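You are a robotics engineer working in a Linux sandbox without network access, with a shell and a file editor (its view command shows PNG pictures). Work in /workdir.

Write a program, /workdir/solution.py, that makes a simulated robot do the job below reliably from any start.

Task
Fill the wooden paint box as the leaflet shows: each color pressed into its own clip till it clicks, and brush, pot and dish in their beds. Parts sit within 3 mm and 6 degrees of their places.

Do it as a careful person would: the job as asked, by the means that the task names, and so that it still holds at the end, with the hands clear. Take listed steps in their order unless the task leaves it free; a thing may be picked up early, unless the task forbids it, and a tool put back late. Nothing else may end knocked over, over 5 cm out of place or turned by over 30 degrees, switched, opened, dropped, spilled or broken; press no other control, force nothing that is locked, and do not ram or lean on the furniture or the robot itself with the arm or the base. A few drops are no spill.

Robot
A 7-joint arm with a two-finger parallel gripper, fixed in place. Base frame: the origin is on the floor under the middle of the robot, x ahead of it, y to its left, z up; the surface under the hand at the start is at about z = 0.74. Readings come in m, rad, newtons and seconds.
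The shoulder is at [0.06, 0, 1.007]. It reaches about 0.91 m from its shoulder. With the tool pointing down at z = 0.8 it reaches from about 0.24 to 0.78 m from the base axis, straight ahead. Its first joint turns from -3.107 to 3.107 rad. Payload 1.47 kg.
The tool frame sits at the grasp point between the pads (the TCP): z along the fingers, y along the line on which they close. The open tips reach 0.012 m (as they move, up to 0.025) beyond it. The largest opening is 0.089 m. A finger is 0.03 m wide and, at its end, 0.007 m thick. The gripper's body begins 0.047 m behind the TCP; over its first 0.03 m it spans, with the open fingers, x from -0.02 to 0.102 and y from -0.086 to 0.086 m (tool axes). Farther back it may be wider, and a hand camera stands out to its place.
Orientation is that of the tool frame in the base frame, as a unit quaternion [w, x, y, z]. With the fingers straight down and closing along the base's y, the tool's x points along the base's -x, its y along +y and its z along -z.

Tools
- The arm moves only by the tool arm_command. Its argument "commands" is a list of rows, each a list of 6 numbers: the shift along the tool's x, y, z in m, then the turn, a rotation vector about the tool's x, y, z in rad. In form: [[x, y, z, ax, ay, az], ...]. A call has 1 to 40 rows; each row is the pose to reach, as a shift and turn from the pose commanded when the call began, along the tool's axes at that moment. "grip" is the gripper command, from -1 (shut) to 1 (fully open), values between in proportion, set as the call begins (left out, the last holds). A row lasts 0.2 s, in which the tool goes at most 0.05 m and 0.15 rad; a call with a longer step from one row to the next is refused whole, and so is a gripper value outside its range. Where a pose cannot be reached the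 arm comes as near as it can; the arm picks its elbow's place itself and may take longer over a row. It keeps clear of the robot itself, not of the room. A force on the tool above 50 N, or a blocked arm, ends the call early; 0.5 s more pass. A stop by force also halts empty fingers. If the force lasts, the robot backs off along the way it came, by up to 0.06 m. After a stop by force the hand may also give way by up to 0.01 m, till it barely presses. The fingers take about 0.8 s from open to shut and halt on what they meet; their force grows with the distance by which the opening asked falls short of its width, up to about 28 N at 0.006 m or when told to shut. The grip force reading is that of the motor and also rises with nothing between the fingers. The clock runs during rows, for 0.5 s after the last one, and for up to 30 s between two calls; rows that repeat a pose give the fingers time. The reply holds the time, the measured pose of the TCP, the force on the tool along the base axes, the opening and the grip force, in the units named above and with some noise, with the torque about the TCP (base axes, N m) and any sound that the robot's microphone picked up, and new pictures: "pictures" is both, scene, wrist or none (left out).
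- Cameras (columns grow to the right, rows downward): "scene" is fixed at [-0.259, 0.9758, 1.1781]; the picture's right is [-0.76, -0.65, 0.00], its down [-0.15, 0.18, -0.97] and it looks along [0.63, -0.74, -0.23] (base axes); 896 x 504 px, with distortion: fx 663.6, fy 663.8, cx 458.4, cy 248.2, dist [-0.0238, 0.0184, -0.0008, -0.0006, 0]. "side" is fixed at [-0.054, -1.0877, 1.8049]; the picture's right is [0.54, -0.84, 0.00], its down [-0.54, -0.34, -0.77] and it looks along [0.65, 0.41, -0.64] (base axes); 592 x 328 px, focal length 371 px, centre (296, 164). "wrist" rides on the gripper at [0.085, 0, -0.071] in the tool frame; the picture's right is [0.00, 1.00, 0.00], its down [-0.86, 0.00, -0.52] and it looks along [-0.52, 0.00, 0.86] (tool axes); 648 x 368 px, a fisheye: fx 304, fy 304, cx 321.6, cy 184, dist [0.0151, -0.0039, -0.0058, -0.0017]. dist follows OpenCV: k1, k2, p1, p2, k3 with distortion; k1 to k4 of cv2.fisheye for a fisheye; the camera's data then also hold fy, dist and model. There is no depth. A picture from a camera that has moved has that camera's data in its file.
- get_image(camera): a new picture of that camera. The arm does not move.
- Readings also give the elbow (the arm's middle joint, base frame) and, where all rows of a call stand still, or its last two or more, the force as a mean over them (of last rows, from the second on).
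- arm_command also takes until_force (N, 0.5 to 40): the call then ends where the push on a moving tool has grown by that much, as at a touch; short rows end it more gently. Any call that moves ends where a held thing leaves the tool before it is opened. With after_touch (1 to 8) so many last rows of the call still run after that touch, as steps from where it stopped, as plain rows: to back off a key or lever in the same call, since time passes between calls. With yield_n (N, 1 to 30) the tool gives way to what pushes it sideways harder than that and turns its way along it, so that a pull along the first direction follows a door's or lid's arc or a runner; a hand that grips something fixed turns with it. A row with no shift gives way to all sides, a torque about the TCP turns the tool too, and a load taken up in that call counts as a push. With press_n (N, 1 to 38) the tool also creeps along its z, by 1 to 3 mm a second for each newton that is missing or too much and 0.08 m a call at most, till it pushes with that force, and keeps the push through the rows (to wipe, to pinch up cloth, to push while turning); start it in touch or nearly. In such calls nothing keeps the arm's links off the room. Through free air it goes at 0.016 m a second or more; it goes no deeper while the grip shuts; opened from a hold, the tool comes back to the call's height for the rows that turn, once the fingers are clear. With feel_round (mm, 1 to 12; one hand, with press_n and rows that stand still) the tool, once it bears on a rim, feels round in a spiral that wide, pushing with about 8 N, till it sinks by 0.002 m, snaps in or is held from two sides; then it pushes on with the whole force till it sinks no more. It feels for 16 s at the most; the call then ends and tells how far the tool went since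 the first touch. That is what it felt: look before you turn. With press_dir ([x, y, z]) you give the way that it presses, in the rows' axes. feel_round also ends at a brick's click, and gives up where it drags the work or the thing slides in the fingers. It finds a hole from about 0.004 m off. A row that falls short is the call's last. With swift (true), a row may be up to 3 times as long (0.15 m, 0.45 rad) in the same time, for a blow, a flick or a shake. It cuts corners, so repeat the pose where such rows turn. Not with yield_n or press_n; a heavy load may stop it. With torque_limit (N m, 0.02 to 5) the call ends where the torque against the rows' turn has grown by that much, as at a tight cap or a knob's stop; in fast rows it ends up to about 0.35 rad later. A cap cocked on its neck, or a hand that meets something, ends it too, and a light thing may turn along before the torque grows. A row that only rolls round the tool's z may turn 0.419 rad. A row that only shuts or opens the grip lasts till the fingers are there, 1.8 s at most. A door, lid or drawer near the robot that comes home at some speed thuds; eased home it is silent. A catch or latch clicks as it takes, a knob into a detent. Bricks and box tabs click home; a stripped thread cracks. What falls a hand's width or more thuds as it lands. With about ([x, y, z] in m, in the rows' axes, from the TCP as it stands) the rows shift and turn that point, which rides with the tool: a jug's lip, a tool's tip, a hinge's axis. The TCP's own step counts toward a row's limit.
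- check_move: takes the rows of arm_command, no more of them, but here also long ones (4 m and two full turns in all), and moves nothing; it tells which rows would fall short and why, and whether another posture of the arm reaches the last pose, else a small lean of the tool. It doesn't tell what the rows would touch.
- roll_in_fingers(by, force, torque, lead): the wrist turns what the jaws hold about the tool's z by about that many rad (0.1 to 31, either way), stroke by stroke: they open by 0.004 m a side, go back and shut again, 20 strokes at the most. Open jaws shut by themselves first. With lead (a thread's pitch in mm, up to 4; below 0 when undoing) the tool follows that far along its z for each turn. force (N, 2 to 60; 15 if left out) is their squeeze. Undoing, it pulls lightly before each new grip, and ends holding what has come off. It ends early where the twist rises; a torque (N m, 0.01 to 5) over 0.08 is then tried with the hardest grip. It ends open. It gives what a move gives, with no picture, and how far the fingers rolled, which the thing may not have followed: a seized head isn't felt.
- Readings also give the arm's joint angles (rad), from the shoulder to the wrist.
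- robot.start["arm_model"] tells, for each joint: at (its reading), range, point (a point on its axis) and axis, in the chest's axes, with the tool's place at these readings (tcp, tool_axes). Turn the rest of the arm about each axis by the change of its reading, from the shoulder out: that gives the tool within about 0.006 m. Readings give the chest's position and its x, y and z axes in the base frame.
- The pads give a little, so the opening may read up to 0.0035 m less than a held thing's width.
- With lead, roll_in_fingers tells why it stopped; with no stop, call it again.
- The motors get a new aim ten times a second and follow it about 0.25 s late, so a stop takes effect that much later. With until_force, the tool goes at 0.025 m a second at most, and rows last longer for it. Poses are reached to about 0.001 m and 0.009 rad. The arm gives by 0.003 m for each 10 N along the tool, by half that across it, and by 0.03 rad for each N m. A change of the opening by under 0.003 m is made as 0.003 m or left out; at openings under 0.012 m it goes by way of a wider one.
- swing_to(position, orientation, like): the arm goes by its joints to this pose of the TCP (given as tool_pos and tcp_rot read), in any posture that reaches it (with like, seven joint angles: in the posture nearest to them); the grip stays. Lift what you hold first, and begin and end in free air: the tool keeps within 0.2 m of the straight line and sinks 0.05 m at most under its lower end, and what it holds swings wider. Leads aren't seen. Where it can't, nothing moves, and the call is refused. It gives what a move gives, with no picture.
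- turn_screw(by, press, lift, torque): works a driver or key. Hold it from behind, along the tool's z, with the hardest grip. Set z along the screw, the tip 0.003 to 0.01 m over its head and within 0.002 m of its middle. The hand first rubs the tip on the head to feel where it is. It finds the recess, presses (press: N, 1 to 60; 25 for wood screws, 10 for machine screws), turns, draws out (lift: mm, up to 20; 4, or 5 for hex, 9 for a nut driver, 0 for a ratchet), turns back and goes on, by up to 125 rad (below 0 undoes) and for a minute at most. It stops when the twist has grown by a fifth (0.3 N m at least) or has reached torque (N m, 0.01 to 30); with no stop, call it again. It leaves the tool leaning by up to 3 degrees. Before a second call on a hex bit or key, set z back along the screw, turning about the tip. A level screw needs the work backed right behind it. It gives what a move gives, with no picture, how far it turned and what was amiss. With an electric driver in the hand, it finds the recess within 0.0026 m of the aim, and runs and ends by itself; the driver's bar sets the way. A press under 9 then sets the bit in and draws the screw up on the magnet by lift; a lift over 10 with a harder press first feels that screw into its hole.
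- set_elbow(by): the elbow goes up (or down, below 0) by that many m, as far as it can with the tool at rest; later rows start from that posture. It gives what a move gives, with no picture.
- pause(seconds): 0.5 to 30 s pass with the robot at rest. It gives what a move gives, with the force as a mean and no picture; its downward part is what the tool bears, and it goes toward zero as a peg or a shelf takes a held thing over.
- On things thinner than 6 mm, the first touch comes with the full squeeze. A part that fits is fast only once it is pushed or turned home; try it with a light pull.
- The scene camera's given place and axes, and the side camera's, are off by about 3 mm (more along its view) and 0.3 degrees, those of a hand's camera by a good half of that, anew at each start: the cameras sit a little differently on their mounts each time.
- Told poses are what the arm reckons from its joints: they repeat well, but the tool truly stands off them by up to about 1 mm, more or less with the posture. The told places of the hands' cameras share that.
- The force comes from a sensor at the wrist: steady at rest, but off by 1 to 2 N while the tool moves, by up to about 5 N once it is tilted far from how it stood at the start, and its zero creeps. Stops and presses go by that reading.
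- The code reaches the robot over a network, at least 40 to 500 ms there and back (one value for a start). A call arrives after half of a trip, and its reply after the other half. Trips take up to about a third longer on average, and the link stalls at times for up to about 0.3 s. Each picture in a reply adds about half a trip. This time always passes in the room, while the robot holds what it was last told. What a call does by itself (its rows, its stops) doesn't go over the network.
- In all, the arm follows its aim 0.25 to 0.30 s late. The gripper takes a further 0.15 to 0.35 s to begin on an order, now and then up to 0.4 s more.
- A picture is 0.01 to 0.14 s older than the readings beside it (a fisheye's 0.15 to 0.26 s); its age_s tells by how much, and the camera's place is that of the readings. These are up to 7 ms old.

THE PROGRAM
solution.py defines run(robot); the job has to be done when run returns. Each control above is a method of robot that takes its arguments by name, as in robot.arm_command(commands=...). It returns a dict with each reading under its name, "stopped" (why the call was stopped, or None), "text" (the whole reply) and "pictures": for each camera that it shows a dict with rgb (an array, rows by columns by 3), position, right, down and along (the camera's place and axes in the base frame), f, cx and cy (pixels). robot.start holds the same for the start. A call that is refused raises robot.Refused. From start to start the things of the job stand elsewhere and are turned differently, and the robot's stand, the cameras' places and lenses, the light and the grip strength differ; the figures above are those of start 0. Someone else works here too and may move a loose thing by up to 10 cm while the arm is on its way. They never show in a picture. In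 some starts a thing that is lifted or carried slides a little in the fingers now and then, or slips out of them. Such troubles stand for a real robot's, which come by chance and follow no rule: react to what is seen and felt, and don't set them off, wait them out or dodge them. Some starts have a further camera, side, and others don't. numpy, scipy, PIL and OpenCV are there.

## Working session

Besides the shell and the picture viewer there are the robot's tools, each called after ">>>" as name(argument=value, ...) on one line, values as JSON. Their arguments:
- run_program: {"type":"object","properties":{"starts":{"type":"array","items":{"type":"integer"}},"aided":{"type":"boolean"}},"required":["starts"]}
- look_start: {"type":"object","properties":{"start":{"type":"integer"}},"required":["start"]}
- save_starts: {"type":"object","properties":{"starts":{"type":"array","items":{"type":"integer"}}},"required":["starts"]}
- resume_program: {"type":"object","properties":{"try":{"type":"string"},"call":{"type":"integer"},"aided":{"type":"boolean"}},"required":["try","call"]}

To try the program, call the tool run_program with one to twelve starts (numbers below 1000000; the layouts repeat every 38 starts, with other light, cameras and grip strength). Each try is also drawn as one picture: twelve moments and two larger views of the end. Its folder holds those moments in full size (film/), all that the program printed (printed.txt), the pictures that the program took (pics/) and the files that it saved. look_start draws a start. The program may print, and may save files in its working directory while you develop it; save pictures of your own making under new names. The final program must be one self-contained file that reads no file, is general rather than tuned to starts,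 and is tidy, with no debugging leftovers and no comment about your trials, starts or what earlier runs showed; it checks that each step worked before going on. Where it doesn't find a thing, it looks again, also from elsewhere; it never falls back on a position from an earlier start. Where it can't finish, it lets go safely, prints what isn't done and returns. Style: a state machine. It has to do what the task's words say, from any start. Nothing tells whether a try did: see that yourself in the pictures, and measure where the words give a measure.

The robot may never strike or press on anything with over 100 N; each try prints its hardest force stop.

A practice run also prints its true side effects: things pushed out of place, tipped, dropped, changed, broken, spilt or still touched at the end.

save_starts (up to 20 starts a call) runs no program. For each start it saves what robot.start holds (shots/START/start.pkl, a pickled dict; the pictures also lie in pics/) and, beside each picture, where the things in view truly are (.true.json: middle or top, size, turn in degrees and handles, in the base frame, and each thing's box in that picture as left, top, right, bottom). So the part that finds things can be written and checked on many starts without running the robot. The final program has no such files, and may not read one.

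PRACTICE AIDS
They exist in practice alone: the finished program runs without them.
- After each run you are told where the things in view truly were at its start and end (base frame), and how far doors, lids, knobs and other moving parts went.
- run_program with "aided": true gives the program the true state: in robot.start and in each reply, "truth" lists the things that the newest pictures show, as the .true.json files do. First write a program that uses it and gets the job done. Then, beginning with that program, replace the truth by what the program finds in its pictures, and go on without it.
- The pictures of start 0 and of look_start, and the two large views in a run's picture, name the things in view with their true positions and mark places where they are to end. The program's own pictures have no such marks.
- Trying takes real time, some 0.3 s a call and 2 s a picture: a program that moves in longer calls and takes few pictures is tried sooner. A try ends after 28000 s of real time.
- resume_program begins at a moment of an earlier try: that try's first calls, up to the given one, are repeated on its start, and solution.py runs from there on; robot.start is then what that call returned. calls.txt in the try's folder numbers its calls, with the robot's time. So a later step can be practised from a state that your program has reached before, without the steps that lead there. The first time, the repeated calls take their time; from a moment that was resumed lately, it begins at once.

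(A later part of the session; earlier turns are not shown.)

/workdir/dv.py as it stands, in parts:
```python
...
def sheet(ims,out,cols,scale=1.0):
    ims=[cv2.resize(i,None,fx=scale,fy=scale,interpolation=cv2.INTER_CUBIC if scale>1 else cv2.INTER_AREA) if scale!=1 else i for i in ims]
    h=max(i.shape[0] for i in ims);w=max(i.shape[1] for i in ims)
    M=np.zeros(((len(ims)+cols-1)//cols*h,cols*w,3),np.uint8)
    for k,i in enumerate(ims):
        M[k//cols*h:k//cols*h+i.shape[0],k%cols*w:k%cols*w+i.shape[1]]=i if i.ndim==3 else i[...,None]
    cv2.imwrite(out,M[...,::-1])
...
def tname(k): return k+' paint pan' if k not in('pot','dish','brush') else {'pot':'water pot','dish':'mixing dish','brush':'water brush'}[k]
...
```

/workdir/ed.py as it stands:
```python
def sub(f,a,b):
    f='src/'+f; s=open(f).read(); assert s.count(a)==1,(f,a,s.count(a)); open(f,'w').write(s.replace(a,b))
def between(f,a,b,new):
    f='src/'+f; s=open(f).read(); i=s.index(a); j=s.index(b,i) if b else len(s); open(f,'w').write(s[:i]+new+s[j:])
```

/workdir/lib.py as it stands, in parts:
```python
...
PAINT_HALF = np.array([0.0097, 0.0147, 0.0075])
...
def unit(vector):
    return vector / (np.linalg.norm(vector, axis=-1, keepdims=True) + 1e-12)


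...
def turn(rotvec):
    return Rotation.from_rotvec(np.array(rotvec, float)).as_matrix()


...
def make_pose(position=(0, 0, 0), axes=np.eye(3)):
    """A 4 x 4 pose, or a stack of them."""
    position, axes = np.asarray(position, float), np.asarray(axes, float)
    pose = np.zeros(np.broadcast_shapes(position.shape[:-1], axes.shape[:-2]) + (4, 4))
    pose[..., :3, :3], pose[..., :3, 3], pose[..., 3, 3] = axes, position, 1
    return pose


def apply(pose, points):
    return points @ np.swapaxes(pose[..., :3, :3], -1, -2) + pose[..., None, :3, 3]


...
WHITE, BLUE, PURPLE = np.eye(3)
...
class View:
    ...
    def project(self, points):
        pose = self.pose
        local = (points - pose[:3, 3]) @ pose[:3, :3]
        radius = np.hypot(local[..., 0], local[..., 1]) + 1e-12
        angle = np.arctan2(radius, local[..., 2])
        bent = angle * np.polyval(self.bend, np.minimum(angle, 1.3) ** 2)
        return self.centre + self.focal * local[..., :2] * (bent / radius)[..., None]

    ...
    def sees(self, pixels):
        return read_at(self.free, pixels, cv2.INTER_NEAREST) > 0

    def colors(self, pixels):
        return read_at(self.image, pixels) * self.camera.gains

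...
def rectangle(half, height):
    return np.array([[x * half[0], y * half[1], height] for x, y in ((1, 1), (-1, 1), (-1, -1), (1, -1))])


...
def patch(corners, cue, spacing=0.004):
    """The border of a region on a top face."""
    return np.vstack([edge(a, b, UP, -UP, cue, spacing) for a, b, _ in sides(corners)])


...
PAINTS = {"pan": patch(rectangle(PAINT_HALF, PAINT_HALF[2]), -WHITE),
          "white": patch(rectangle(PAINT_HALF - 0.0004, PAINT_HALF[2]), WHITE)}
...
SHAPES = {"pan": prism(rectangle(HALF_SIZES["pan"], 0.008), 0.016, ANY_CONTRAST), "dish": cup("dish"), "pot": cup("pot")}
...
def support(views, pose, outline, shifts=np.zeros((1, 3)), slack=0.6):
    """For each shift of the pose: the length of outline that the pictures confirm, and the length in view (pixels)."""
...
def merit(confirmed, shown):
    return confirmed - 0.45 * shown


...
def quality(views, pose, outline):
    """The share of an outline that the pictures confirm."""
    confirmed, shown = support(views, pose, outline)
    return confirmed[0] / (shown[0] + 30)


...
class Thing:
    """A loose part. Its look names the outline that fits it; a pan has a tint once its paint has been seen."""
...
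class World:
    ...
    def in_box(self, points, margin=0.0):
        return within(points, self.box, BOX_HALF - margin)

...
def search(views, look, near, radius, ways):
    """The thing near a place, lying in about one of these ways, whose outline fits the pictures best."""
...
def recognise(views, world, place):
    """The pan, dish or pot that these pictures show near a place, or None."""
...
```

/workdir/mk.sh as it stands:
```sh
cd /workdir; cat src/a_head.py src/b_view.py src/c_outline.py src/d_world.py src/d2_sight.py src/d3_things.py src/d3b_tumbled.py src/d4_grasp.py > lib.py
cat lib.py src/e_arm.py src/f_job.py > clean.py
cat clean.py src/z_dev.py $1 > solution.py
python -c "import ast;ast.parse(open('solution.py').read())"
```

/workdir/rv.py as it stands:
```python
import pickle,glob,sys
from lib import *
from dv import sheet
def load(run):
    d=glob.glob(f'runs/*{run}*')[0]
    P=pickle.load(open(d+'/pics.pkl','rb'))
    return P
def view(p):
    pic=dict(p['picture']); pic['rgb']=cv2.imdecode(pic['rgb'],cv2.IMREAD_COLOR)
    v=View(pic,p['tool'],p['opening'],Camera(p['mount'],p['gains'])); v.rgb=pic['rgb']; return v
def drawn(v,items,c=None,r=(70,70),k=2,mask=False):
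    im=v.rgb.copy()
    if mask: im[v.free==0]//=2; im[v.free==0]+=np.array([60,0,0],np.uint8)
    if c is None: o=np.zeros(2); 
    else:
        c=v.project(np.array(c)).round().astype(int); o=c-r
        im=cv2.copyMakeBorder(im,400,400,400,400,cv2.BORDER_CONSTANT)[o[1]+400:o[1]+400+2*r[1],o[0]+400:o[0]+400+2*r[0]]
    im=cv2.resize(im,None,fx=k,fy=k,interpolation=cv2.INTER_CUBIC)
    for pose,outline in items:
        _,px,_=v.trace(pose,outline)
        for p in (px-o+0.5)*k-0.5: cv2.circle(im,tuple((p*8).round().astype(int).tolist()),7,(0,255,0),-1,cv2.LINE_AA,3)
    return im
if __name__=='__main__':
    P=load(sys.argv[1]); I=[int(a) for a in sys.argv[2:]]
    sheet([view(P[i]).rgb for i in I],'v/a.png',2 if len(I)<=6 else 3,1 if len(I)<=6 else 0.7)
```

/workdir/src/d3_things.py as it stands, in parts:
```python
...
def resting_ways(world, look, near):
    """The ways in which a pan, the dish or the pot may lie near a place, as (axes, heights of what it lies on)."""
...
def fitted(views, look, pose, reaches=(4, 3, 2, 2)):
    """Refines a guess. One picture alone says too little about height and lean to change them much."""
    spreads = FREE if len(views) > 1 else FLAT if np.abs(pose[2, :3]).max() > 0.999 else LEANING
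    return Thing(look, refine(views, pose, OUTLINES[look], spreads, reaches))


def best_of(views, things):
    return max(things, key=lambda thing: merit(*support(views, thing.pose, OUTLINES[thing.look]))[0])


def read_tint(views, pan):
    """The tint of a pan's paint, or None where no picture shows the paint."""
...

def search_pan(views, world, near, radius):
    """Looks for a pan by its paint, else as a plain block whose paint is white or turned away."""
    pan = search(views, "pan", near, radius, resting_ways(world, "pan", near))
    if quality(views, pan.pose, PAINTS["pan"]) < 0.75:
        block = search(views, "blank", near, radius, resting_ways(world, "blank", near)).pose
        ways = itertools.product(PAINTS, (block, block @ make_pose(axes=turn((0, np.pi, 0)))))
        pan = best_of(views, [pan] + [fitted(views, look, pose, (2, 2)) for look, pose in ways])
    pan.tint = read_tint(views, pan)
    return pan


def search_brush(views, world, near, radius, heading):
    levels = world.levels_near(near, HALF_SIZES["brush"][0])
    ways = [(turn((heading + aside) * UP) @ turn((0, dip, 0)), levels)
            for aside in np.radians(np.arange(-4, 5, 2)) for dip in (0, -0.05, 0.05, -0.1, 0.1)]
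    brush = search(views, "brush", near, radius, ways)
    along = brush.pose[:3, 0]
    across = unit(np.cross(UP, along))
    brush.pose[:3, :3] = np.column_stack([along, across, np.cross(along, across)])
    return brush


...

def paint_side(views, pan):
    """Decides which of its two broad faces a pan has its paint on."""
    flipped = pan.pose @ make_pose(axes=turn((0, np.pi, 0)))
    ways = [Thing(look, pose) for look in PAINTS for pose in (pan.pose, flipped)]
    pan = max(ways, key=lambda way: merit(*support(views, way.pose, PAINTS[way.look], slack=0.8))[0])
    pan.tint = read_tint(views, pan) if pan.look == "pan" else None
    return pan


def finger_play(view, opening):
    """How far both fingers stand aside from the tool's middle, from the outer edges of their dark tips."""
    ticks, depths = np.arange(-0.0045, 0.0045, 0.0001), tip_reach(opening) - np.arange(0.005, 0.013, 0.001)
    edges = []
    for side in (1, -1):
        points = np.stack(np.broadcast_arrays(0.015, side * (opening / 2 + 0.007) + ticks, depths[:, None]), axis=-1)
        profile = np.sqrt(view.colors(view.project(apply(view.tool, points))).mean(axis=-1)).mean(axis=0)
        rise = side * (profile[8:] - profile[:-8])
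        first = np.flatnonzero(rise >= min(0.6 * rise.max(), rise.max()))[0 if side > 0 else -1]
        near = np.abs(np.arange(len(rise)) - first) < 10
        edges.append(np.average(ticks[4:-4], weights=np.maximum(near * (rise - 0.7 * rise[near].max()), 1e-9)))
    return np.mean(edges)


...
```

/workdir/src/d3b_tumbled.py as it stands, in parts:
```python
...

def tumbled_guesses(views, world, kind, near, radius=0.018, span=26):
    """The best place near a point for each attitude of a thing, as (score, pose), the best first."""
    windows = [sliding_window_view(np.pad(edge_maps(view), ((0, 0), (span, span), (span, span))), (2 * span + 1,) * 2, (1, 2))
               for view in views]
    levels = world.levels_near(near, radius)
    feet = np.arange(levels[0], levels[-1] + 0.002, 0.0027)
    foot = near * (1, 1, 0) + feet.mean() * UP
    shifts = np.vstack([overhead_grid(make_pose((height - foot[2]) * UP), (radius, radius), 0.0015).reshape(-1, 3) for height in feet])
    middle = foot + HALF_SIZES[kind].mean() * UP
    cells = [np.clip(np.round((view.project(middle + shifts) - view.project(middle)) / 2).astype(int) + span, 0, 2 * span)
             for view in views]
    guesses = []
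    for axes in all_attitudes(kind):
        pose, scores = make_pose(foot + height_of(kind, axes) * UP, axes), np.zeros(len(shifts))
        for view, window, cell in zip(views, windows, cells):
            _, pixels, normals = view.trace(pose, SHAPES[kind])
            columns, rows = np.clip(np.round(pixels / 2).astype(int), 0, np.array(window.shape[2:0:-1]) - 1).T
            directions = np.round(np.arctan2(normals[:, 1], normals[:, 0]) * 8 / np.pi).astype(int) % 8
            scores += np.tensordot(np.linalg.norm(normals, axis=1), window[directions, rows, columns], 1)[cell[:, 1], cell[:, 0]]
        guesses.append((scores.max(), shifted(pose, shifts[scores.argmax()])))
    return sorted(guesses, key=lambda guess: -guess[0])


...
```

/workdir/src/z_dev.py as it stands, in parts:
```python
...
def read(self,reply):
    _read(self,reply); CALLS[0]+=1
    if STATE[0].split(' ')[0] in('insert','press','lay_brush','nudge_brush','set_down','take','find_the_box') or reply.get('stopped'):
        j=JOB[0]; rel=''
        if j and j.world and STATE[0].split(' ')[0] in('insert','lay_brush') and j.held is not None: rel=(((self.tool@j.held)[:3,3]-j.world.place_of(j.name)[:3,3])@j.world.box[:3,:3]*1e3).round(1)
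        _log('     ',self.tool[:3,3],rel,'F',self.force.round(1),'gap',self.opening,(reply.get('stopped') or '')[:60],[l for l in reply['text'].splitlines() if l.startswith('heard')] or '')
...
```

>>> run_program(starts=[40,74,34,6], aided=true)

```text
start 40: the program ran to its end; ended at 1619 s after 521 calls; force stops 0; side effects: none; picture: runs/017_start40/film.png
truly, at the start (base frame, m): water pot middle [0.649, 0.015, 0.766], turned -114.0 degrees; mixing dish middle [0.637, -0.271, 0.759], turned -20.0 degrees; water brush middle [0.666, 0.43, 0.759], turned -108.0 degrees; white paint pan middle [0.481, -0.1, 0.757], turned -34.0 degrees; yellow paint pan middle [0.545, 0.326, 0.757], turned -98.0 degrees; orange paint pan middle [0.465, -0.237, 0.757], turned 39.0 degrees; red paint pan middle [0.447, 0.314, 0.757], turned 102.0 degrees; pink paint pan middle [0.49, 0.447, 0.757], turned 58.0 degrees; purple paint pan middle [0.736, -0.11, 0.757], turned 4.0 degrees; blue paint pan middle [0.749, 0.095, 0.757], turned 126.0 degrees; teal paint pan middle [0.423, 0.015, 0.755], turned 44.0 degrees; green paint pan middle [0.53, -0.264, 0.757], turned -14.0 degrees; brown paint pan middle [0.548, 0.46, 0.757], turned -10.0 degrees; grey paint pan middle [0.531, -0.143, 0.757], turned 112.0 degrees; black paint pan middle [0.436, 0.38, 0.757], turned -63.0 degrees; wooden paint box middle [0.535, 0.1, 0.759], turned -90.0 degrees
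truly, at the end (base frame, m): water pot middle [0.692, 0.079, 0.766], turned -109.0 degrees; mixing dish middle [0.637, -0.271, 0.759], turned -20.0 degrees; water brush middle [0.666, 0.431, 0.759], turned -108.0 degrees; white paint pan middle [0.566, 0.196, 0.769], turned -90.0 degrees; yellow paint pan middle [0.566, 0.171, 0.769], turned -90.0 degrees; orange paint pan middle [0.565, 0.146, 0.769], turned 90.0 degrees; red paint pan middle [0.565, 0.121, 0.769], turned 90.0 degrees; pink paint pan middle [0.565, 0.096, 0.769], turned -90.0 degrees; purple paint pan middle [0.565, 0.071, 0.769], turned -90.0 degrees; blue paint pan middle [0.508, 0.196, 0.769], turned -90.0 degrees; teal paint pan middle [0.544, 0.266, 0.757], turned 166.0 degrees; green paint pan middle [0.53, -0.264, 0.757], turned -14.0 degrees; brown paint pan middle [0.548, 0.46, 0.757], turned -10.0 degrees; grey paint pan middle [0.531, -0.143, 0.757], turned 112.0 degrees; black paint pan middle [0.436, 0.38, 0.757], turned -63.0 degrees; squishy toy middle [0.55, -0.641, 0.926]
DROP red; carry, red: 
red slipped out of the fingers
DROP purple; carry, purple: 
purple slipped out of the fingers
DROP blue; carry, blue: 
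blue slipped out of the fingers
DROP teal; carry, teal: 
teal slipped out of the fingers
GIVEN UP teal
Not done: teal, green, brown, grey, black, brush, dish, pot
t 1618.7 pics 235 calls 522

start 74: the program ran to its end; ended at 2425 s after 648 calls; force stops 0; side effects: none; picture: runs/017_start74/film.png
truly, at the start (base frame, m): water pot middle [0.773, -0.016, 0.766], turned -25.0 degrees; mixing dish middle [0.734, -0.147, 0.759], turned 106.0 degrees; water brush middle [0.732, 0.44, 0.755], turned -171.0 degrees; white paint pan middle [0.542, -0.203, 0.757], turned -51.0 degrees; yellow paint pan middle [0.521, 0.261, 0.754], turned 148.0 degrees; orange paint pan middle [0.583, -0.131, 0.757], turned 128.0 degrees; red paint pan middle [0.479, 0.328, 0.748], turned 17.0 degrees; pink paint pan middle [0.674, 0.496, 0.752], turned 67.0 degrees; purple paint pan middle [0.791, 0.182, 0.757], turned 134.0 degrees; blue paint pan middle [0.771, 0.131, 0.757], turned -168.0 degrees; teal paint pan middle [0.473, 0.129, 0.748], turned -68.0 degrees; green paint pan middle [0.619, -0.258, 0.757], turned -82.0 degrees; brown paint pan middle [0.592, 0.399, 0.757], turned 152.0 degrees; grey paint pan middle [0.523, -0.15, 0.755], turned 115.0 degrees; black paint pan middle [0.671, 0.369, 0.757], turned -150.0 degrees
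truly, at the end (base frame, m): water pot middle [0.773, -0.016, 0.766], turned -25.0 degrees; mixing dish middle [0.734, -0.147, 0.759], turned 106.0 degrees; water brush middle [0.732, 0.44, 0.755], turned -171.0 degrees; white paint pan middle [0.665, 0.196, 0.769], turned -90.0 degrees; yellow paint pan middle [0.665, 0.171, 0.769], turned 90.0 degrees; orange paint pan middle [0.665, 0.146, 0.769], turned 90.0 degrees; red paint pan middle [0.625, 0.201, 0.774], turned -90.0 degrees; pink paint pan middle [0.675, 0.496, 0.752], turned 68.0 degrees; purple paint pan middle [0.791, 0.182, 0.757], turned 134.0 degrees; blue paint pan middle [0.771, 0.131, 0.757], turned -168.0 degrees; teal paint pan middle [0.473, 0.129, 0.748], turned -68.0 degrees; green paint pan middle [0.619, -0.258, 0.757], turned -82.0 degrees; brown paint pan middle [0.592, 0.399, 0.757], turned 152.0 degrees; grey paint pan middle [0.523, -0.15, 0.755], turned 115.0 degrees; black paint pan middle [0.671, 0.369, 0.757], turned -150.0 degrees; wooden paint box middle [0.636, 0.1, 0.759], turned -90.0 degrees
DROP red; carry, red: 
red slipped out of the fingers
GIVEN UP red
Not done: red, pink, purple, blue, teal, green, brown, grey, black, brush, dish, pot
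t 2424.8 pics 452 calls 649

start 34: the program ran to its end; ended at 2703 s after 912 calls; force stops 0; side effects: none; picture: runs/017_start34/film.png
truly, at the start (base frame, m): water pot middle [0.761, 0.075, 0.766], turned -58.0 degrees; mixing dish middle [0.703, -0.218, 0.759], turned 53.0 degrees; water brush middle [0.763, 0.429, 0.76], turned 176.0 degrees; white paint pan middle [0.565, -0.069, 0.757], turned 160.0 degrees; yellow paint pan middle [0.481, 0.424, 0.757], turned 29.0 degrees; orange paint pan middle [0.46, 0.012, 0.751], turned -21.0 degrees; red paint pan middle [0.519, 0.551, 0.751], turned 31.0 degrees; pink paint pan middle [0.503, 0.314, 0.757], turned -176.0 degrees; purple paint pan middle [0.786, 0.22, 0.757], turned -168.0 degrees; blue paint pan middle [0.689, 0.115, 0.757], turned 115.0 degrees; teal paint pan middle [0.396, 0.18, 0.748], turned -152.0 degrees; green paint pan middle [0.446, 0.126, 0.748], turned -65.0 degrees; brown paint pan middle [0.452, 0.208, 0.748], turned -35.0 degrees; grey paint pan middle [0.48, -0.185, 0.757], turned -23.0 degrees; black paint pan middle [0.579, 0.504, 0.757], turned 78.0 degrees; wooden paint box middle [0.585, 0.15, 0.759], turned -90.0 degrees
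truly, at the end (base frame, m): water pot middle [0.761, 0.075, 0.766], turned -58.0 degrees; mixing dish middle [0.703, -0.218, 0.759], turned 53.0 degrees; water brush middle [0.764, 0.429, 0.76], turned 176.0 degrees; white paint pan middle [0.615, 0.245, 0.769], turned 89.0 degrees; yellow paint pan middle [0.614, 0.22, 0.769], turned -91.0 degrees; orange paint pan middle [0.614, 0.195, 0.769], turned -91.0 degrees; red paint pan middle [0.613, 0.17, 0.769], turned -91.0 degrees; pink paint pan middle [0.613, 0.145, 0.769], turned 89.0 degrees; purple paint pan middle [0.613, 0.12, 0.769], turned 89.0 degrees; blue paint pan middle [0.557, 0.246, 0.769], turned 89.0 degrees; teal paint pan middle [0.556, 0.221, 0.769], turned 89.0 degrees; green paint pan middle [0.556, 0.196, 0.769], turned 89.0 degrees; brown paint pan middle [0.556, 0.171, 0.769], turned 89.0 degrees; grey paint pan middle [0.555, 0.146, 0.769], turned -91.0 degrees; black paint pan middle [0.536, 0.112, 0.776], turned -95.0 degrees
DROP red; carry, red: 
red slipped out of the fingers
DROP purple; carry, purple: 
purple slipped out of the fingers
DROP blue; carry, blue: 
blue slipped out of the fingers
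DROP teal; carry, teal: 
teal slipped out of the fingers
DROP green; carry, green: 
green slipped out of the fingers
DROP brown; carry, brown: 
brown slipped out of the fingers
DROP grey; carry, grey: 
grey slipped out of the fingers
DROP black; carry, black: 
black slipped out of the fingers
GIVEN UP black
Not done: black, brush, dish, pot
t 2703.4 pics 437 calls 913

start 6: the program ran to its end; ended at 4084 s after 1251 calls; force stops 0; side effects: none; picture: runs/017_start6/film.png
truly, at the start (base frame, m): water pot middle [0.686, 0.144, 0.766], turned 144.0 degrees; mixing dish middle [0.657, -0.264, 0.759], turned 48.0 degrees; water brush middle [0.712, 0.351, 0.755], turned -77.0 degrees; white paint pan middle [0.441, -0.086, 0.757], turned -35.0 degrees; yellow paint pan middle [0.538, 0.357, 0.757], turned -19.0 degrees; orange paint pan middle [0.41, 0.025, 0.751], turned -47.0 degrees; red paint pan middle [0.512, 0.462, 0.757], turned 160.0 degrees; pink paint pan middle [0.266, 0.263, 0.748], turned 128.0 degrees; purple paint pan middle [0.725, -0.082, 0.757], turned -21.0 degrees; blue paint pan middle [0.634, 0.258, 0.757], turned -115.0 degrees; teal paint pan middle [0.361, 0.061, 0.748], turned -58.0 degrees; green paint pan middle [0.344, -0.055, 0.748], turned 165.0 degrees; brown paint pan middle [0.431, 0.182, 0.757], turned -138.0 degrees; grey paint pan middle [0.46, -0.234, 0.757], turned -114.0 degrees; black paint pan middle [0.433, 0.299, 0.757], turned 77.0 degrees; wooden paint box middle [0.535, 0.1, 0.759], turned -90.0 degrees
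truly, at the end (base frame, m): water pot middle [0.284, 1.537, 0.019], turned 104.0 degrees; mixing dish middle [0.506, 0.011, 0.771], turned 153.0 degrees; water brush middle [0.532, 0.124, 0.767], turned -88.0 degrees; white paint pan middle [0.559, 0.189, 0.769], turned -88.0 degrees; orange paint pan middle [0.56, 0.139, 0.769], turned -88.0 degrees; red paint pan middle [0.561, 0.114, 0.769], turned 92.0 degrees; pink paint pan middle [0.562, 0.089, 0.769], turned 92.0 degrees; purple paint pan middle [0.563, 0.065, 0.769], turned -88.0 degrees; blue paint pan middle [0.501, 0.188, 0.769], turned 92.0 degrees; teal paint pan middle [0.502, 0.163, 0.769], turned -88.0 degrees; green paint pan middle [0.503, 0.138, 0.769], turned -89.0 degrees; brown paint pan middle [0.503, 0.113, 0.769], turned 92.0 degrees; grey paint pan middle [0.504, 0.088, 0.769], turned -88.0 degrees; black paint pan middle [0.505, 0.063, 0.769], turned 92.0 degrees
set_down, orange: the arm did not get there (stopped in row 3: the held thing left the tool; the commanded pose is now the measured one)
orange slipped out of the fingers
DROP red; carry, red: 
red slipped out of the fingers
DROP purple; carry, purple: 
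purple slipped out of the fingers
DROP blue; carry, blue: 
blue slipped out of the fingers
insert, blue: it does not go in
DROP teal; carry, teal: 
teal slipped out of the fingers
DROP green; carry, green: 
green slipped out of the fingers
carry, green: the arm did not get there (stopped in row 3: the held thing left the tool; the commanded pose is now the measured one)
green slipped out of the fingers
DROP brown; carry, brown: 
brown slipped out of the fingers
DROP grey; carry, grey: 
grey slipped out of the fingers
DROP black; carry, black: 
black slipped out of the fingers
DROP brush; carry, brush: 
brush slipped out of the fingers
DROP brush; carry, brush: 
brush slipped out of the fingers
DROP dish; carry, dish: 
dish slipped out of the fingers
DROP dish; carry, dish: 
dish slipped out of the fingers
DROP pot; carry, pot: 
pot slipped out of the fingers
inspect, pot: it is no longer where it was
GIVEN UP pot
Not done: pot
t 4084.3 pics 622 calls 1252
```

```bash
cd /workdir && export OMP_NUM_THREADS=1 OPENBLAS_NUM_THREADS=1; cat > drops.py <<'E'
import sys,re,glob,pickle,numpy as np
from dv import tname
from rv import load
def tr(P,i,name):
    for j in list(range(i,max(i-3,0),-1)):
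        for t in P[j]['truth'] or []:
            if t['name']==tname(name): return t
def report(run,only=None):
    P=load(run); L=open(glob.glob(f'runs/*{run}*')[0]+'/log.txt').read().splitlines()
    name=None; on=False; out=[]
    for l in L:
        m=re.match(r'== (\w+) (\w+) t (\S+) call (\d+)',l)
        if m:
            st=m.group(1)
            if m.group(2)!=name: on=False
            name=m.group(2)
            if on and st in('survey','take','set_down','nudge_brush','carry'): out.append({'survey':'S','take':'T','set_down':'D','nudge_brush':'N','carry':'C'}[st]+(m.group(4) if only else ''))
        if ('DROP' in l or 'left the tool' in l and l.startswith('!!')) and (only is None or name==only): on=True; out.append(f'\n{name} drop:')
        if not on: continue
        if l.startswith('!!') and "''" not in l: out.append('!'+l[12:50])
        if l.startswith('   grasp'): out.append('('+' '.join(l.split()[1:7])+')')
        m=re.match(r'   (recognise|tumbled) (\[.*?\]) (\w+ )?(\[.*?\]) (.*)',l)
        if m:
            I=eval(m.group(2)); near=np.array(eval(m.group(4))); r=eval(m.group(5).replace('np.float64','')); t=tr(P,I[-1],name)
            if t is None: continue
            c=np.array(t['centre']); d=np.linalg.norm((near-c)[:2])
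            if r is None:
                if d<0.03: out.append(f'[{m.group(1)[0]}{I[0]} None d{d*1e3:.0f} t{t["tilt"]:.0f}]')
            else:
                e=np.linalg.norm(r[1]-c)
                if d<0.035 or m.group(1)=='tumbled': out.append(f'[{m.group(1)[0]}{I[0]} {r[0]} e{e*1e3:.0f} z{c[2]*1e3-749:.0f} t{r[2]}/{t["tilt"]:.0f} q{r[3]}]')
    print('##',run,' '.join(out))
if __name__=='__main__':
    for a in sys.argv[1:]: report(*a.split(':'))
E
python drops.py 017_start40 017_start74 017_start34 017_start6 | cut -c1-700
```

```text
## 017_start40 
red drop: S [r61 None d22 t0] [r71 pan e2 z28 t0/0 q0.84] T (False 0.022 0.033 0.0 gap 0.022) D [r75 pan e2 z8 t0/0 q0.79] T (True 0.032 0.043 0.0 gap 0.032) C 
purple drop: S [r106 None d22 t90] [t106 pan e6 z28 t87/90 q0.73] [r110 None d25 t90] [r112 None d22 t90] [r122 white e1 z28 t90/90 q0.7] T (False 0.022 0.033 30.0 gap 0.022) D [r128 pan e1 z16 t90/90 q0.85] T (False 0.022 0.033 0.0 gap 0.022) D [r132 pan e2 z8 t0/0 q0.87] T (True 0.032 0.043 0.0 gap 0.032) C 
blue drop: S [r162 pan e2 z8 t0/0 q0.79] T (True 0.032 0.043 0.0 gap 0.032) C 
teal drop: S [r190 white e2 z8 t0/180 q0.83] S [r213 white e2 z8 t0/180 q0.83]
## 017_start74 
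red drop: S [r65 pan e7 z25 t81/180 q0.64] [r67 None d26 t180] [t67 None d26 t180] [r75 None d26 t180] [t75 None d26 t180] S [r100 None d22 t180] [t100 white e2 z25 t0/180 q0.94] [r104 None d28 t180] [t104 None d28 t180] [r108 None d26 t180] [t108 None d26 t180] [r127 white e2 z25 t1/180 q0.78] S [r142 None d23 t180] [t142 white e2 z25 t2/180 q0.94] [r146 None d29 t180] [t146 None d29 t180] [r150 None d26 t180] [t150 None d26 t180] [r162 white e6 z25 t0/180 q0.55] S [r177 pan e4 z25 t156/180 q0.7] [r179 None d26 t180] [t179 None d26 t180] [r187 None d26 t180] [t187 None d26 t180] [r199 white e6 z25 t0/180 q0.58] S [r214 pan e7 z25 t163/180 q0.65] [r216 None d26 t180] [t216 None d26 t180] [r2
## 017_start34 
red drop: S [r137 pan e2 z11 t90/90 q0.88] [r143 pan e2 z11 t90/90 q0.9] T (False 0.032 0.043 0.0 gap 0.0319) D [r147 pan e2 z8 t0/0 q0.83] T (True 0.032 0.043 0.0 gap 0.0319) C 
purple drop: S [r182 pan e2 z8 t0/0 q0.92] T (True 0.032 0.043 0.0 gap 0.0319) C 
blue drop: S [r204 None d21 t6] [t204 pan e2 z26 t8/6 q0.91] [r208 None d25 t6] [r214 pan e2 z26 t6/6 q0.84] T (True 0.032 0.043 6.0 gap 0.0319) C 
teal drop: S [r236 None d15 t15] [t236 pan e0 z24 t19/15 q0.9] [r244 pan e1 z24 t15/15 q0.77] T (False 0.022 0.033 2.0 gap 0.0224) D [r248 pan e2 z8 t0/0 q0.89] T (True 0.032 0.043 0.0 gap 0.0319) C 
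green drop: S [r274 None d16 t0] [t274 pan e2 z36 t5/0 q0.84] [r278 None d29 t0] [r280 None d25 t0] [r284 None d28 t0] [r286 None d6 t0] [r288 None d28 t0] [r294 pan e2 z36 t0/0 q0.82] T (True 0.032 0.043 0.0 gap 0.0319) C 
brown drop: S [r320 pan e2 z8 t0/0 q0.83] T (True 0.032 0.043 0.0 gap 0.0319) C 
grey drop: S [r342 None d21 t0] [t342 pan e2 z28 t6/0 q0.92] [r350 pan e1 z28 t1/0 q0.9] T (False 0.022 0.033 1.0 gap 0.022) D [r354 pan e2 z8 t0/0 q0.88] T (True 0.032 0.043 0.0 gap 0.0319) C 
black drop: S [r384 white e2 z27 t7/174 q0.77] [r386 None d29 t174] [t386 None d29 t174] [r390 None d21 t174] [t390 None d21 t174] [r394 None d30 t174] [t394 None d30 t174] S [r415 None d27 t174] [t415 None d27 t174] [r419 white e2 z27 t6/174 q0.78] [r421 None d20 t174] [t421 None d20 t174] [r425 None d23 t174] [t425 None d23 t174]
## 017_start6 
orange drop: !the arm did not get there (stopped in  S [r62 pan e2 z11 t90/90 q0.81] [r68 white e2 z11 t90/90 q0.81] T (False 0.032 0.043 30.0 gap 0.032) D [r74 pan e1 z11 t90/90 q0.92] T (False 0.032 0.043 0.0 gap 0.032) D [r78 pan e2 z8 t0/0 q0.8] T (True 0.032 0.043 0.0 gap 0.032) C 
red drop: S [r100 None d19 t31] [t100 pan e2 z24 t33/31 q0.88] [r108 pan e1 z24 t28/31 q0.83] T (False 0.032 0.043 0.0 gap 0.032) D [r112 pan e1 z8 t0/0 q0.8] T (True 0.032 0.043 0.0 gap 0.032) C 
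purple drop: S [r149 pan e1 z8 t0/0 q0.81] T (True 0.032 0.043 0.0 gap 0.032) C 
blue drop: S [r171 pan e26 z7 t0/40 q0.76] S [r194 None d7 t40] [t194 pan e2 z7 t43/40 q0.92] [r206 None d1 t40] [t206 pan e2 z7 t43/40 q0.9] T (False 0.022 0.033 2.0 gap 0.0224) D [r212 pan e1 z8 t0/0 q0.86] T (True 0.032 0.043 0.0 gap 0.032) C !it does not go in') time_s: 1495.6 / t D [r218 pan e1 z8 t0/0 q0.86] T (True 0.032 0.043 0.0 gap 0.032) C 
teal drop: S [r240 None d30 t0] [t240 None d30 t0] [r244 None d20 t0] [t244 pan e1 z36 t2/0 q0.9] [r248 None d20 t0] [r250 None d16 t0] [r252 None d8 t0] [r254 None d27 t0] [r268 pan e2 z36 t0/0 q0.84] T (True 0.032 0.043 0.0 gap 0.032) C 
green drop: S [r296 pan e1 z8 t0/0 q0.83] T (False 0.022 0.033 0.0 gap 0.022) D [r300 pan e1 z8 t0/0 q0.81] T (True 0.032 0.043 0.0 gap 0.032) C 
green drop: !the arm did not get there (stopped in  S [r323 pan e2 z8 t0/0 q0.81] T (True 0.032 0.043 0.0 gap 0.032) C 
brown drop: S [r357 pan e2 z8 t0/0 q0.82] T (True 0.032 0.043 0.0 gap 0.032) C 
grey drop: S [r379 None d26 t0] [t379 None d26 t0] [r383 pan e1 z36 t1/0 q0.81] [r385 None d22 t0] [r387 None d18 t0] [r389 None d24 t0] [r391 None d25 t0] [r399 pan e1 z36 t0/0 q0.78] T (True 0.032 0.043 0.0 gap 0.032) C 
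black drop: S [r425 pan e1 z8 t0/0 q0.86] T (True 0.032 0.043 0.0 gap 0.032) C 
brush drop: S T (True 0.012 0.023 0.0 gap 0.012) 
brush drop: S T (True 0.012 0.023 0.0 gap 0.012) C 
dish drop: S [t498 dish e96 z30 t66/4 q0.71] [r508 None d25 t4] [r510 dish e2 z30 t4/4 q0.94] [r512 None d24 t4] [r520 dish e2 z30 t4/4 q0.95] T (True 0.048 0.059 4.0 gap 0.0472) 
dish drop: S [t537 dish e101 z29 t53/5 q0.72] [r545 dish e3 z29 t8/5 q0.63] [r557 dish e2 z29 t4/5 q0.95] T (True 0.048 0.059 4.0 gap 0.048) C 
pot drop: S S
```

```bash
cd /workdir && export OMP_NUM_THREADS=1 OPENBLAS_NUM_THREADS=1; cat > t_w.py <<'E'
from rv import *
import re
from drops import tr
ims=[]
def one(P,I,near,tag,show):
    V=[view(P[i]) for i in I]; p=P[I[0]]; W=World(p['box'],p['mat'],seated=p['seated'])
    th=recognise(V,W,np.array(near))
    if th is None: print(tag,None); return
    pose=th.pose if th.pose[2,2]>0 else th.pose@make_pose(axes=turn((0,np.pi,0)))
    o=[]
    for v in V:
        prof=[np.log(v.colors(v.project(apply(pose,patch(rectangle(PAINT_HALF+d,0.0078),WHITE)[:,0]))).mean(-1)).mean() for d in (-0.005,-0.003,-0.002,-0.0012,-0.0006,0,0.0006)]
        o.append((np.array(prof[1:])-prof[0]).round(2).tolist())
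        if show: ims.append(drawn(v,[],th.position,(40,40),2))
    print(tag,th.look,[float(quality([v],pose,PAINTS['white']).round(2)) for v in V],None if th.tint is None else th.tint.round(2),o)
for run,I,near in (('017_start40',(190,191),(0.544,0.266,0.757)),('017_start74',(127,128),(0.625,0.201,0.774)),('017_start34',(384,385),(0.536,0.112,0.776))):
    one(load(run),I,near,'FLIP',1)
for n,d in enumerate(sorted(glob.glob('runs/01[3457]_*'))):
    run=d[5:]; L=open(d+'/log.txt').read(); m=re.search(r'== inspect white.*\n(?:.*elbow.*\n)?\s+pic (\d+)\n(?:.*elbow.*\n)?\s+pic (\d+)\n(?:.*\n)*?\s+thing (\w+) (\[.*?\]) tilt (\d+)',L)
    if m and m.group(3)=='white' and int(m.group(5))<40: one(load(run),(int(m.group(1)),int(m.group(2))),eval(m.group(4)),run,n%5==0)
sheet(ims,'v/a.png',8,1)
E
python t_w.py
```

```text
FLIP white [0.64, 0.56] [-0.   -0.    0.06] [[0.0, 0.009999999776482582, 0.009999999776482582, 0.009999999776482582, -0.019999999552965164, -0.12999999523162842], [-0.0, -0.0, -0.0, -0.0, -0.029999999329447746, -0.12999999523162842]]
FLIP white [0.51, 0.42] [ 0.01 -0.01  0.07] [[-0.0, -0.0, 0.0, -0.0, -0.019999999552965164, -0.10000000149011612], [-0.0, 0.0, 0.0, 0.009999999776482582, -0.009999999776482582, -0.07000000029802322]]
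FLIP white [0.42, 0.44] [ 0.01 -0.01  0.04] [[0.0, 0.0, 0.009999999776482582, 0.009999999776482582, 0.0, -0.07000000029802322], [0.009999999776482582, 0.009999999776482582, 0.009999999776482582, 0.009999999776482582, 0.009999999776482582, -0.05999999865889549]]
013_start0 white [0.65, 0.67] [ 0.01 -0.01  0.17] [[-0.0, -0.0, -0.03999999910593033, -0.11999999731779099, -0.1899999976158142, -0.20000000298023224], [-0.009999999776482582, -0.009999999776482582, -0.05999999865889549, -0.15000000596046448, -0.23000000417232513, -0.25]]
013_start30 white [0.66, 0.68] [ 0.01 -0.02  0.15] [[-0.009999999776482582, -0.009999999776482582, -0.05000000074505806, -0.12999999523162842, -0.20000000298023224, -0.23000000417232513], [-0.0, -0.009999999776482582, -0.03999999910593033, -0.10999999940395355, -0.1899999976158142, -0.23999999463558197]]
013_start9 white [0.63, 0.68] [ 0.   -0.    0.15] [[0.0, -0.0, -0.05000000074505806, -0.14000000059604645, -0.2199999988079071, -0.25], [0.0, -0.0, -0.05000000074505806, -0.12999999523162842, -0.20000000298023224, -0.2199999988079071]]
014_start1 white [0.68, 0.7] [ 0.01 -0.01  0.17] [[-0.0, -0.009999999776482582, -0.05000000074505806, -0.10999999940395355, -0.17000000178813934, -0.2199999988079071], [-0.0, -0.019999999552965164, -0.05999999865889549, -0.12999999523162842, -0.20000000298023224, -0.25999999046325684]]
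014_start15 white [0.69, 0.69] [ 0.01 -0.    0.17] [[0.0, -0.0, -0.07000000029802322, -0.15000000596046448, -0.20000000298023224, -0.2199999988079071], [0.0, -0.009999999776482582, -0.07000000029802322, -0.1599999964237213, -0.23000000417232513, -0.23000000417232513]]
014_start26 white [0.68, 0.71] [ 0.   -0.    0.17] [[-0.0, -0.0, -0.05000000074505806, -0.14000000059604645, -0.2199999988079071, -0.23000000417232513], [-0.0, -0.009999999776482582, -0.07000000029802322, -0.1599999964237213, -0.23000000417232513, -0.23999999463558197]]
014_start34 white [0.66, 0.7] [ 0.   -0.01  0.14] [[-0.0, -0.0, -0.03999999910593033, -0.11999999731779099, -0.20999999344348907, -0.2199999988079071], [0.0, 0.0, -0.019999999552965164, -0.10999999940395355, -0.20000000298023224, -0.2199999988079071]]
014_start37 white [0.6, 0.67] [ 0.01 -0.01  0.15] [[0.0, -0.0, -0.03999999910593033, -0.11999999731779099, -0.17000000178813934, -0.18000000715255737], [-0.0, -0.009999999776482582, -0.05000000074505806, -0.11999999731779099, -0.20000000298023224, -0.23000000417232513]]
014_start6 white [0.69, 0.63] [ 0.   -0.    0.19] [[0.0, -0.0, -0.03999999910593033, -0.12999999523162842, -0.20999999344348907, -0.23999999463558197], [-0.0, -0.009999999776482582, -0.05000000074505806, -0.12999999523162842, -0.20000000298023224, -0.2199999988079071]]
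015_start40 white [0.68, 0.65] [0.   0.   0.16] [[-0.0, -0.009999999776482582, -0.05000000074505806, -0.12999999523162842, -0.2199999988079071, -0.25], [-0.0, -0.009999999776482582, -0.05000000074505806, -0.14000000059604645, -0.20000000298023224, -0.2199999988079071]]
015_start55 white [0.57, 0.52] [-0.04  0.04  0.14] [[-0.0, -0.009999999776482582, -0.05000000074505806, -0.12999999523162842, -0.2199999988079071, -0.23999999463558197], [-0.0, -0.009999999776482582, -0.05000000074505806, -0.11999999731779099, -0.18000000715255737, -0.2199999988079071]]
015_start60 white [0.68, 0.7] [ 0.01 -0.01  0.11] [[0.009999999776482582, 0.009999999776482582, -0.019999999552965164, -0.10000000149011612, -0.18000000715255737, -0.1899999976158142], [0.009999999776482582, 0.009999999776482582, -0.029999999329447746, -0.14000000059604645, -0.23999999463558197, -0.2199999988079071]]
015_start63 white [0.69, 0.65] [-0.    0.01  0.17] [[-0.009999999776482582, -0.009999999776482582, -0.05999999865889549, -0.15000000596046448, -0.23999999463558197, -0.27000001072883606], [-0.0, -0.009999999776482582, -0.05000000074505806, -0.11999999731779099, -0.18000000715255737, -0.23000000417232513]]
015_start67 white [0.66, 0.64] [-0.01  0.    0.14] [[-0.0, -0.009999999776482582, -0.05999999865889549, -0.14000000059604645, -0.20000000298023224, -0.23000000417232513], [0.0, -0.0, -0.03999999910593033, -0.12999999523162842, -0.20999999344348907, -0.2199999988079071]]
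015_start69 white [0.64, 0.66] [ 0.   -0.01  0.16] [[0.0, -0.0, -0.03999999910593033, -0.10999999940395355, -0.1899999976158142, -0.2199999988079071], [0.0, -0.0, -0.03999999910593033, -0.12999999523162842, -0.23999999463558197, -0.27000001072883606]]
015_start71 white [0.7, 0.76] [ 0.   -0.01  0.17] [[-0.0, -0.009999999776482582, -0.05000000074505806, -0.14000000059604645, -0.20000000298023224, -0.20999999344348907], [-0.0, -0.009999999776482582, -0.07000000029802322, -0.18000000715255737, -0.25999999046325684, -0.2800000011920929]]
015_start73 white [0.55, 0.63] [-0.    0.    0.11] [[0.0, -0.0, -0.05000000074505806, -0.11999999731779099, -0.1599999964237213, -0.1899999976158142], [-0.0, -0.009999999776482582, -0.07000000029802322, -0.14000000059604645, -0.1899999976158142, -0.20999999344348907]]
015_start74 white [0.67, 0.61] [ 0.   -0.01  0.17] [[0.0, -0.009999999776482582, -0.05999999865889549, -0.14000000059604645, -0.20999999344348907, -0.25], [0.0, -0.009999999776482582, -0.05000000074505806, -0.10999999940395355, -0.17000000178813934, -0.2199999988079071]]
017_start34 white [0.65, 0.7] [ 0.   -0.01  0.12] [[-0.0, -0.009999999776482582, -0.03999999910593033, -0.11999999731779099, -0.20999999344348907, -0.1899999976158142], [0.009999999776482582, 0.009999999776482582, -0.029999999329447746, -0.11999999731779099, -0.20999999344348907, -0.20999999344348907]]
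017_start40 white [0.66, 0.63] [ 0.   -0.    0.13] [[0.0, -0.009999999776482582, -0.05999999865889549, -0.15000000596046448, -0.20999999344348907, -0.23000000417232513], [-0.0, -0.009999999776482582, -0.05999999865889549, -0.12999999523162842, -0.1899999976158142, -0.20999999344348907]]
017_start6 white [0.65, 0.68] [ 0.   -0.    0.17] [[-0.0, -0.009999999776482582, -0.05000000074505806, -0.11999999731779099, -0.20000000298023224, -0.2199999988079071], [0.0, -0.0, -0.03999999910593033, -0.12999999523162842, -0.2199999988079071, -0.25]]
017_start74 white [0.66, 0.6] [ 0.   -0.01  0.17] [[-0.0, -0.019999999552965164, -0.07000000029802322, -0.1599999964237213, -0.23000000417232513, -0.25999999046325684], [0.0, -0.009999999776482582, -0.05999999865889549, -0.11999999731779099, -0.18000000715255737, -0.2199999988079071]]
```

View /workdir/v/a.png

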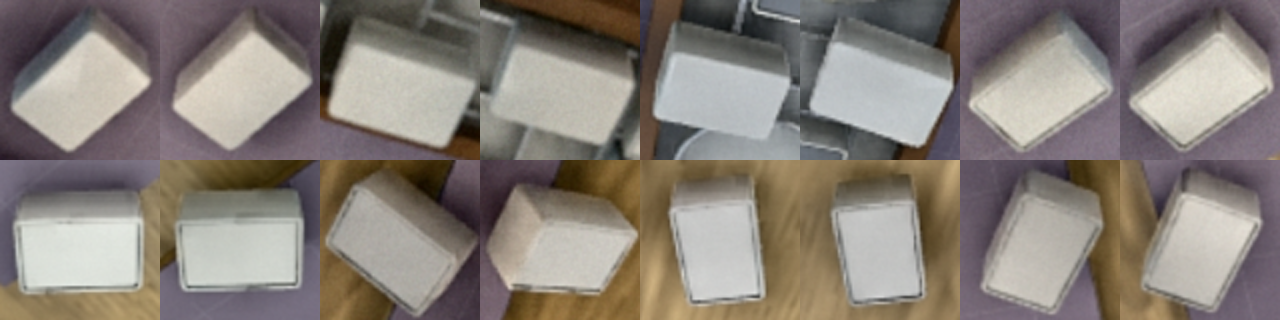

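```bash
cd /workdir && export OMP_NUM_THREADS=1 OPENBLAS_NUM_THREADS=1; python - <<'E'
from ed import *
f='d3_things.py'
between(f,'def paint_side','def finger_play','')
between(f,'def search_pan','def search_brush','''def paint_evidence(views, pan):
    """How strongly the pictures speak for paint on a pan's top face; zero for a colored one where none shows it.

    White paint differs from a pan's bottom only by the dark groove round it.
    """
    if pan.look == "pan":
        return merit(*support(views, pan.pose, PAINTS["pan"], slack=0.8))[0]
    rings = apply(pan.pose, np.array([patch(rectangle(PAINT_HALF - 0.001, 0.0078), WHITE)[:, 0] * (shrink, shrink, 1)
                                      for shrink in (0.65, 1)]))
    depths = [-np.diff(np.log(view.colors(view.project(rings)) + 12).mean(axis=(1, 2)))[0] for view in views
              if pan.pose[:3, 2] @ unit(view.position - pan.position) > 0.35 and view.sees(view.project(rings)).all()]
    return 1000 * (np.mean(depths or [0]) - 0.06)


def paint_side(views, pan):
    """Decides which of its two broad faces a pan has its paint on."""
    flipped = pan.pose @ make_pose(axes=turn((0, np.pi, 0)))
    pan = max((Thing(look, pose) for look in PAINTS for pose in (pan.pose, flipped)), key=lambda way: paint_evidence(views, way))
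    pan.tint = read_tint(views, pan)
    return pan


def search_pan(views, world, near, radius):
    """Looks for a pan by its paint, else as a plain block whose paint is white or turned away."""
    pan = search(views, "pan", near, radius, resting_ways(world, "pan", near))
    if quality(views, pan.pose, PAINTS["pan"]) < 0.75:
        block = search(views, "blank", near, radius, resting_ways(world, "blank", near)).pose
        ways = itertools.product(PAINTS, (block, block @ make_pose(axes=turn((0, np.pi, 0)))))
        return paint_side(views, best_of(views, [pan] + [fitted(views, look, pose, (2, 2)) for look, pose in ways]))
    pan.tint = read_tint(views, pan)
    return pan


''')
sub('d3b_tumbled.py','radius=0.018, span=26','radius=0.024, span=32')
E
sh mk.sh; cat > t_reg.py <<'E'
from rv import *
import re,time
from drops import tr
for run in sys.argv[1:]:
    P=load(run); L=open(glob.glob(f'runs/*{run}*')[0]+'/log.txt').read().splitlines(); o=[]
    for l in L:
        m=re.match(r'   recognise (\[.*?\]) (\[.*?\]) (\(.*)',l)
        if not m: continue
        I=eval(m.group(1)); near=np.array(eval(m.group(2))); r=eval(m.group(3))
        p=P[I[0]]; W=World(p['box'],p['mat'],seated=p['seated'])
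        if not(W.in_box(near,-0.01) or r[2]>30 or r[0]=='white'): continue
        V=[view(P[i]) for i in I]; th=recognise(V,W,near)
        if th is None: o.append(f'{I[0]}:None'); continue
        T=[t for i in I for t in P[i]['truth'] if re.search('paint pan|dish|pot',t['name'])]; t=min(T,key=lambda t:np.linalg.norm(t['centre']-th.position))
        o.append(f"{I[0]}:{'B' if W.in_box(near,-0.01) else ''}{th.look}/{t['name'][:5]} e{np.linalg.norm(t['centre']-th.position)*1e3:.0f} t{np.degrees(th.tilt):.0f}/{t['tilt']:.0f} s{quality(V,th.pose,SHAPES[th.kind]):.2f}"+('' if th.tint is not None else ' nt'))
    print(run,' | '.join(o),flush=True)
E
(python t_reg.py 017_start40 017_start34 > v/o1.txt &  python t_reg.py 017_start74 017_start6 > v/o2.txt; wait); cat v/o1.txt v/o2.txt
```

```text
017_start40 23:white/white e1 t0/0 s0.85 | 29:white/white e1 t0/0 s0.85 | 71:Bpan/red p e2 t0/0 s0.92 | 122:Bpan/purpl e1 t90/90 s0.82 nt | 128:pan/purpl e1 t90/90 s0.87 | 190:pan/teal  e2 t180/180 s0.90 nt | 213:pan/teal  e2 t180/180 s0.90 nt
017_start34 19:pan/orang e1 t90/90 s0.88 nt | 23:pan/white e1 t180/0 s0.87 nt | 29:pan/red p e2 t90/90 s0.91 nt | 33:pan/white e1 t180/0 s0.86 nt | 43:pan/orang e1 t90/90 s0.86 nt | 49:pan/orang e1 t90/90 s0.87 | 58:pan/red p e1 t90/90 s0.89 nt | 77:pan/red p e2 t90/90 s0.90 nt | 100:pan/red p e2 t90/90 s0.89 nt | 108:pan/red p e2 t90/90 s0.89 nt | 114:pan/red p e2 t90/90 s0.89 nt | 137:pan/red p e2 t90/90 s0.91 | 143:pan/red p e2 t90/90 s0.90 | 214:Bpan/blue  e2 t7/6 s0.90 | 244:Bpan/teal  e1 t15/15 s0.83 | 294:Bpan/green e2 t0/0 s0.84 | 350:Bpan/grey  e1 t1/0 s0.91 | 384:Bpan/black e2 t173/174 s0.91 nt | 419:Bpan/black e2 t174/174 s0.92 nt
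017_start74 23:white/white e1 t0/0 s0.84 | 29:white/white e2 t0/0 s0.83 | 65:Bpan/red p e7 t81/180 s0.69 | 127:Bpan/red p e2 t179/180 s0.90 nt | 162:Bpan/red p e6 t180/180 s0.66 nt | 177:None | 199:Bpan/red p e5 t180/180 s0.66 nt | 214:Bpan/red p e7 t82/180 s0.68 | 236:Bpan/red p e6 t180/180 s0.66 nt | 251:None | 273:Bpan/red p e2 t179/180 s0.91 nt | 306:Bpan/red p e5 t180/180 s0.66 nt | 321:Bpan/red p e6 t180/180 s0.66 nt | 337:Bpan/red p e2 t179/180 s0.91 nt | 376:Bpan/red p e2 t179/180 s0.90 nt | 391:None | 413:Bpan/red p e2 t179/180 s0.90 nt
017_start6 19:pan/orang e1 t90/90 s0.87 nt | 23:white/white e1 t0/0 s0.86 | 31:white/white e2 t0/0 s0.86 | 41:pan/orang e2 t90/90 s0.88 nt | 62:pan/orang e2 t90/90 s0.87 nt | 68:pan/orang e2 t90/90 s0.86 nt | 74:pan/orang e1 t90/90 s0.90 | 108:Bpan/red p e1 t28/31 s0.82 | 268:Bpan/teal  e2 t0/0 s0.91 | 383:Bpan/grey  e1 t1/0 s0.87 | 399:Bpan/grey  e1 t0/0 s0.85 | 510:Bdish/mixin e2 t4/4 s0.95 nt | 520:Bdish/mixin e2 t4/4 s0.95 nt | 541:None | 545:Bdish/mixin e3 t8/5 s0.85 nt | 557:Bdish/mixin e2 t4/5 s0.95 nt | 583:Bpot/black e33 t22/0 s0.75 nt | 604:None | 610:Bpan/brown e19 t7/0 s0.71
```

```bash
cd /workdir && export OMP_NUM_THREADS=1 OPENBLAS_NUM_THREADS=1; cat > t_w2.py <<'E'
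from rv import *
P=load('017_start34')
for I in ((23,24),(33,34)):
    V=[view(P[i]) for i in I]; p=P[I[0]]; W=World(p['box'],p['mat'],seated=p['seated'])
    th=recognise(V,W,np.array([0.565,-0.069,0.757]))
    fl=th.pose@make_pose(axes=turn((0,np.pi,0)))
    print(th.look,th.tilt,[(l,round(paint_evidence(V,Thing(l,q)))) for l in PAINTS for q in (th.pose,fl)])
    pan=search_pan(V,W,np.array([0.565,-0.069,0.757]),0.01); print(pan.look,pan.tilt,pan.position)
E
python t_w2.py; grep -m3 -E 'recognise \[(23|33)' runs/017_start34/log.txt
```

```text
pan 3.1415906535008946 [('pan', 0), ('pan', -147), ('white', -60), ('white', -7)]
pan 3.1319348543675916 [ 0.56606363 -0.06962304  0.75668469]
pan 3.1415906535008946 [('pan', 0), ('pan', -149), ('white', -60), ('white', -5)]
pan 3.1335894608047563 [ 0.56629086 -0.0695858   0.75662382]
   recognise [23, 24] [0.5656, -0.0705, 0.7596] ('white', [0.5661, -0.0697, 0.7566], 0, 0.85)
   recognise [33, 34] [0.5661, -0.0697, 0.7566] ('white', [0.5663, -0.0696, 0.7566], 0, 0.83)
   recognise [236, 237] [0.5444, 0.0947, 0.7686] None
```

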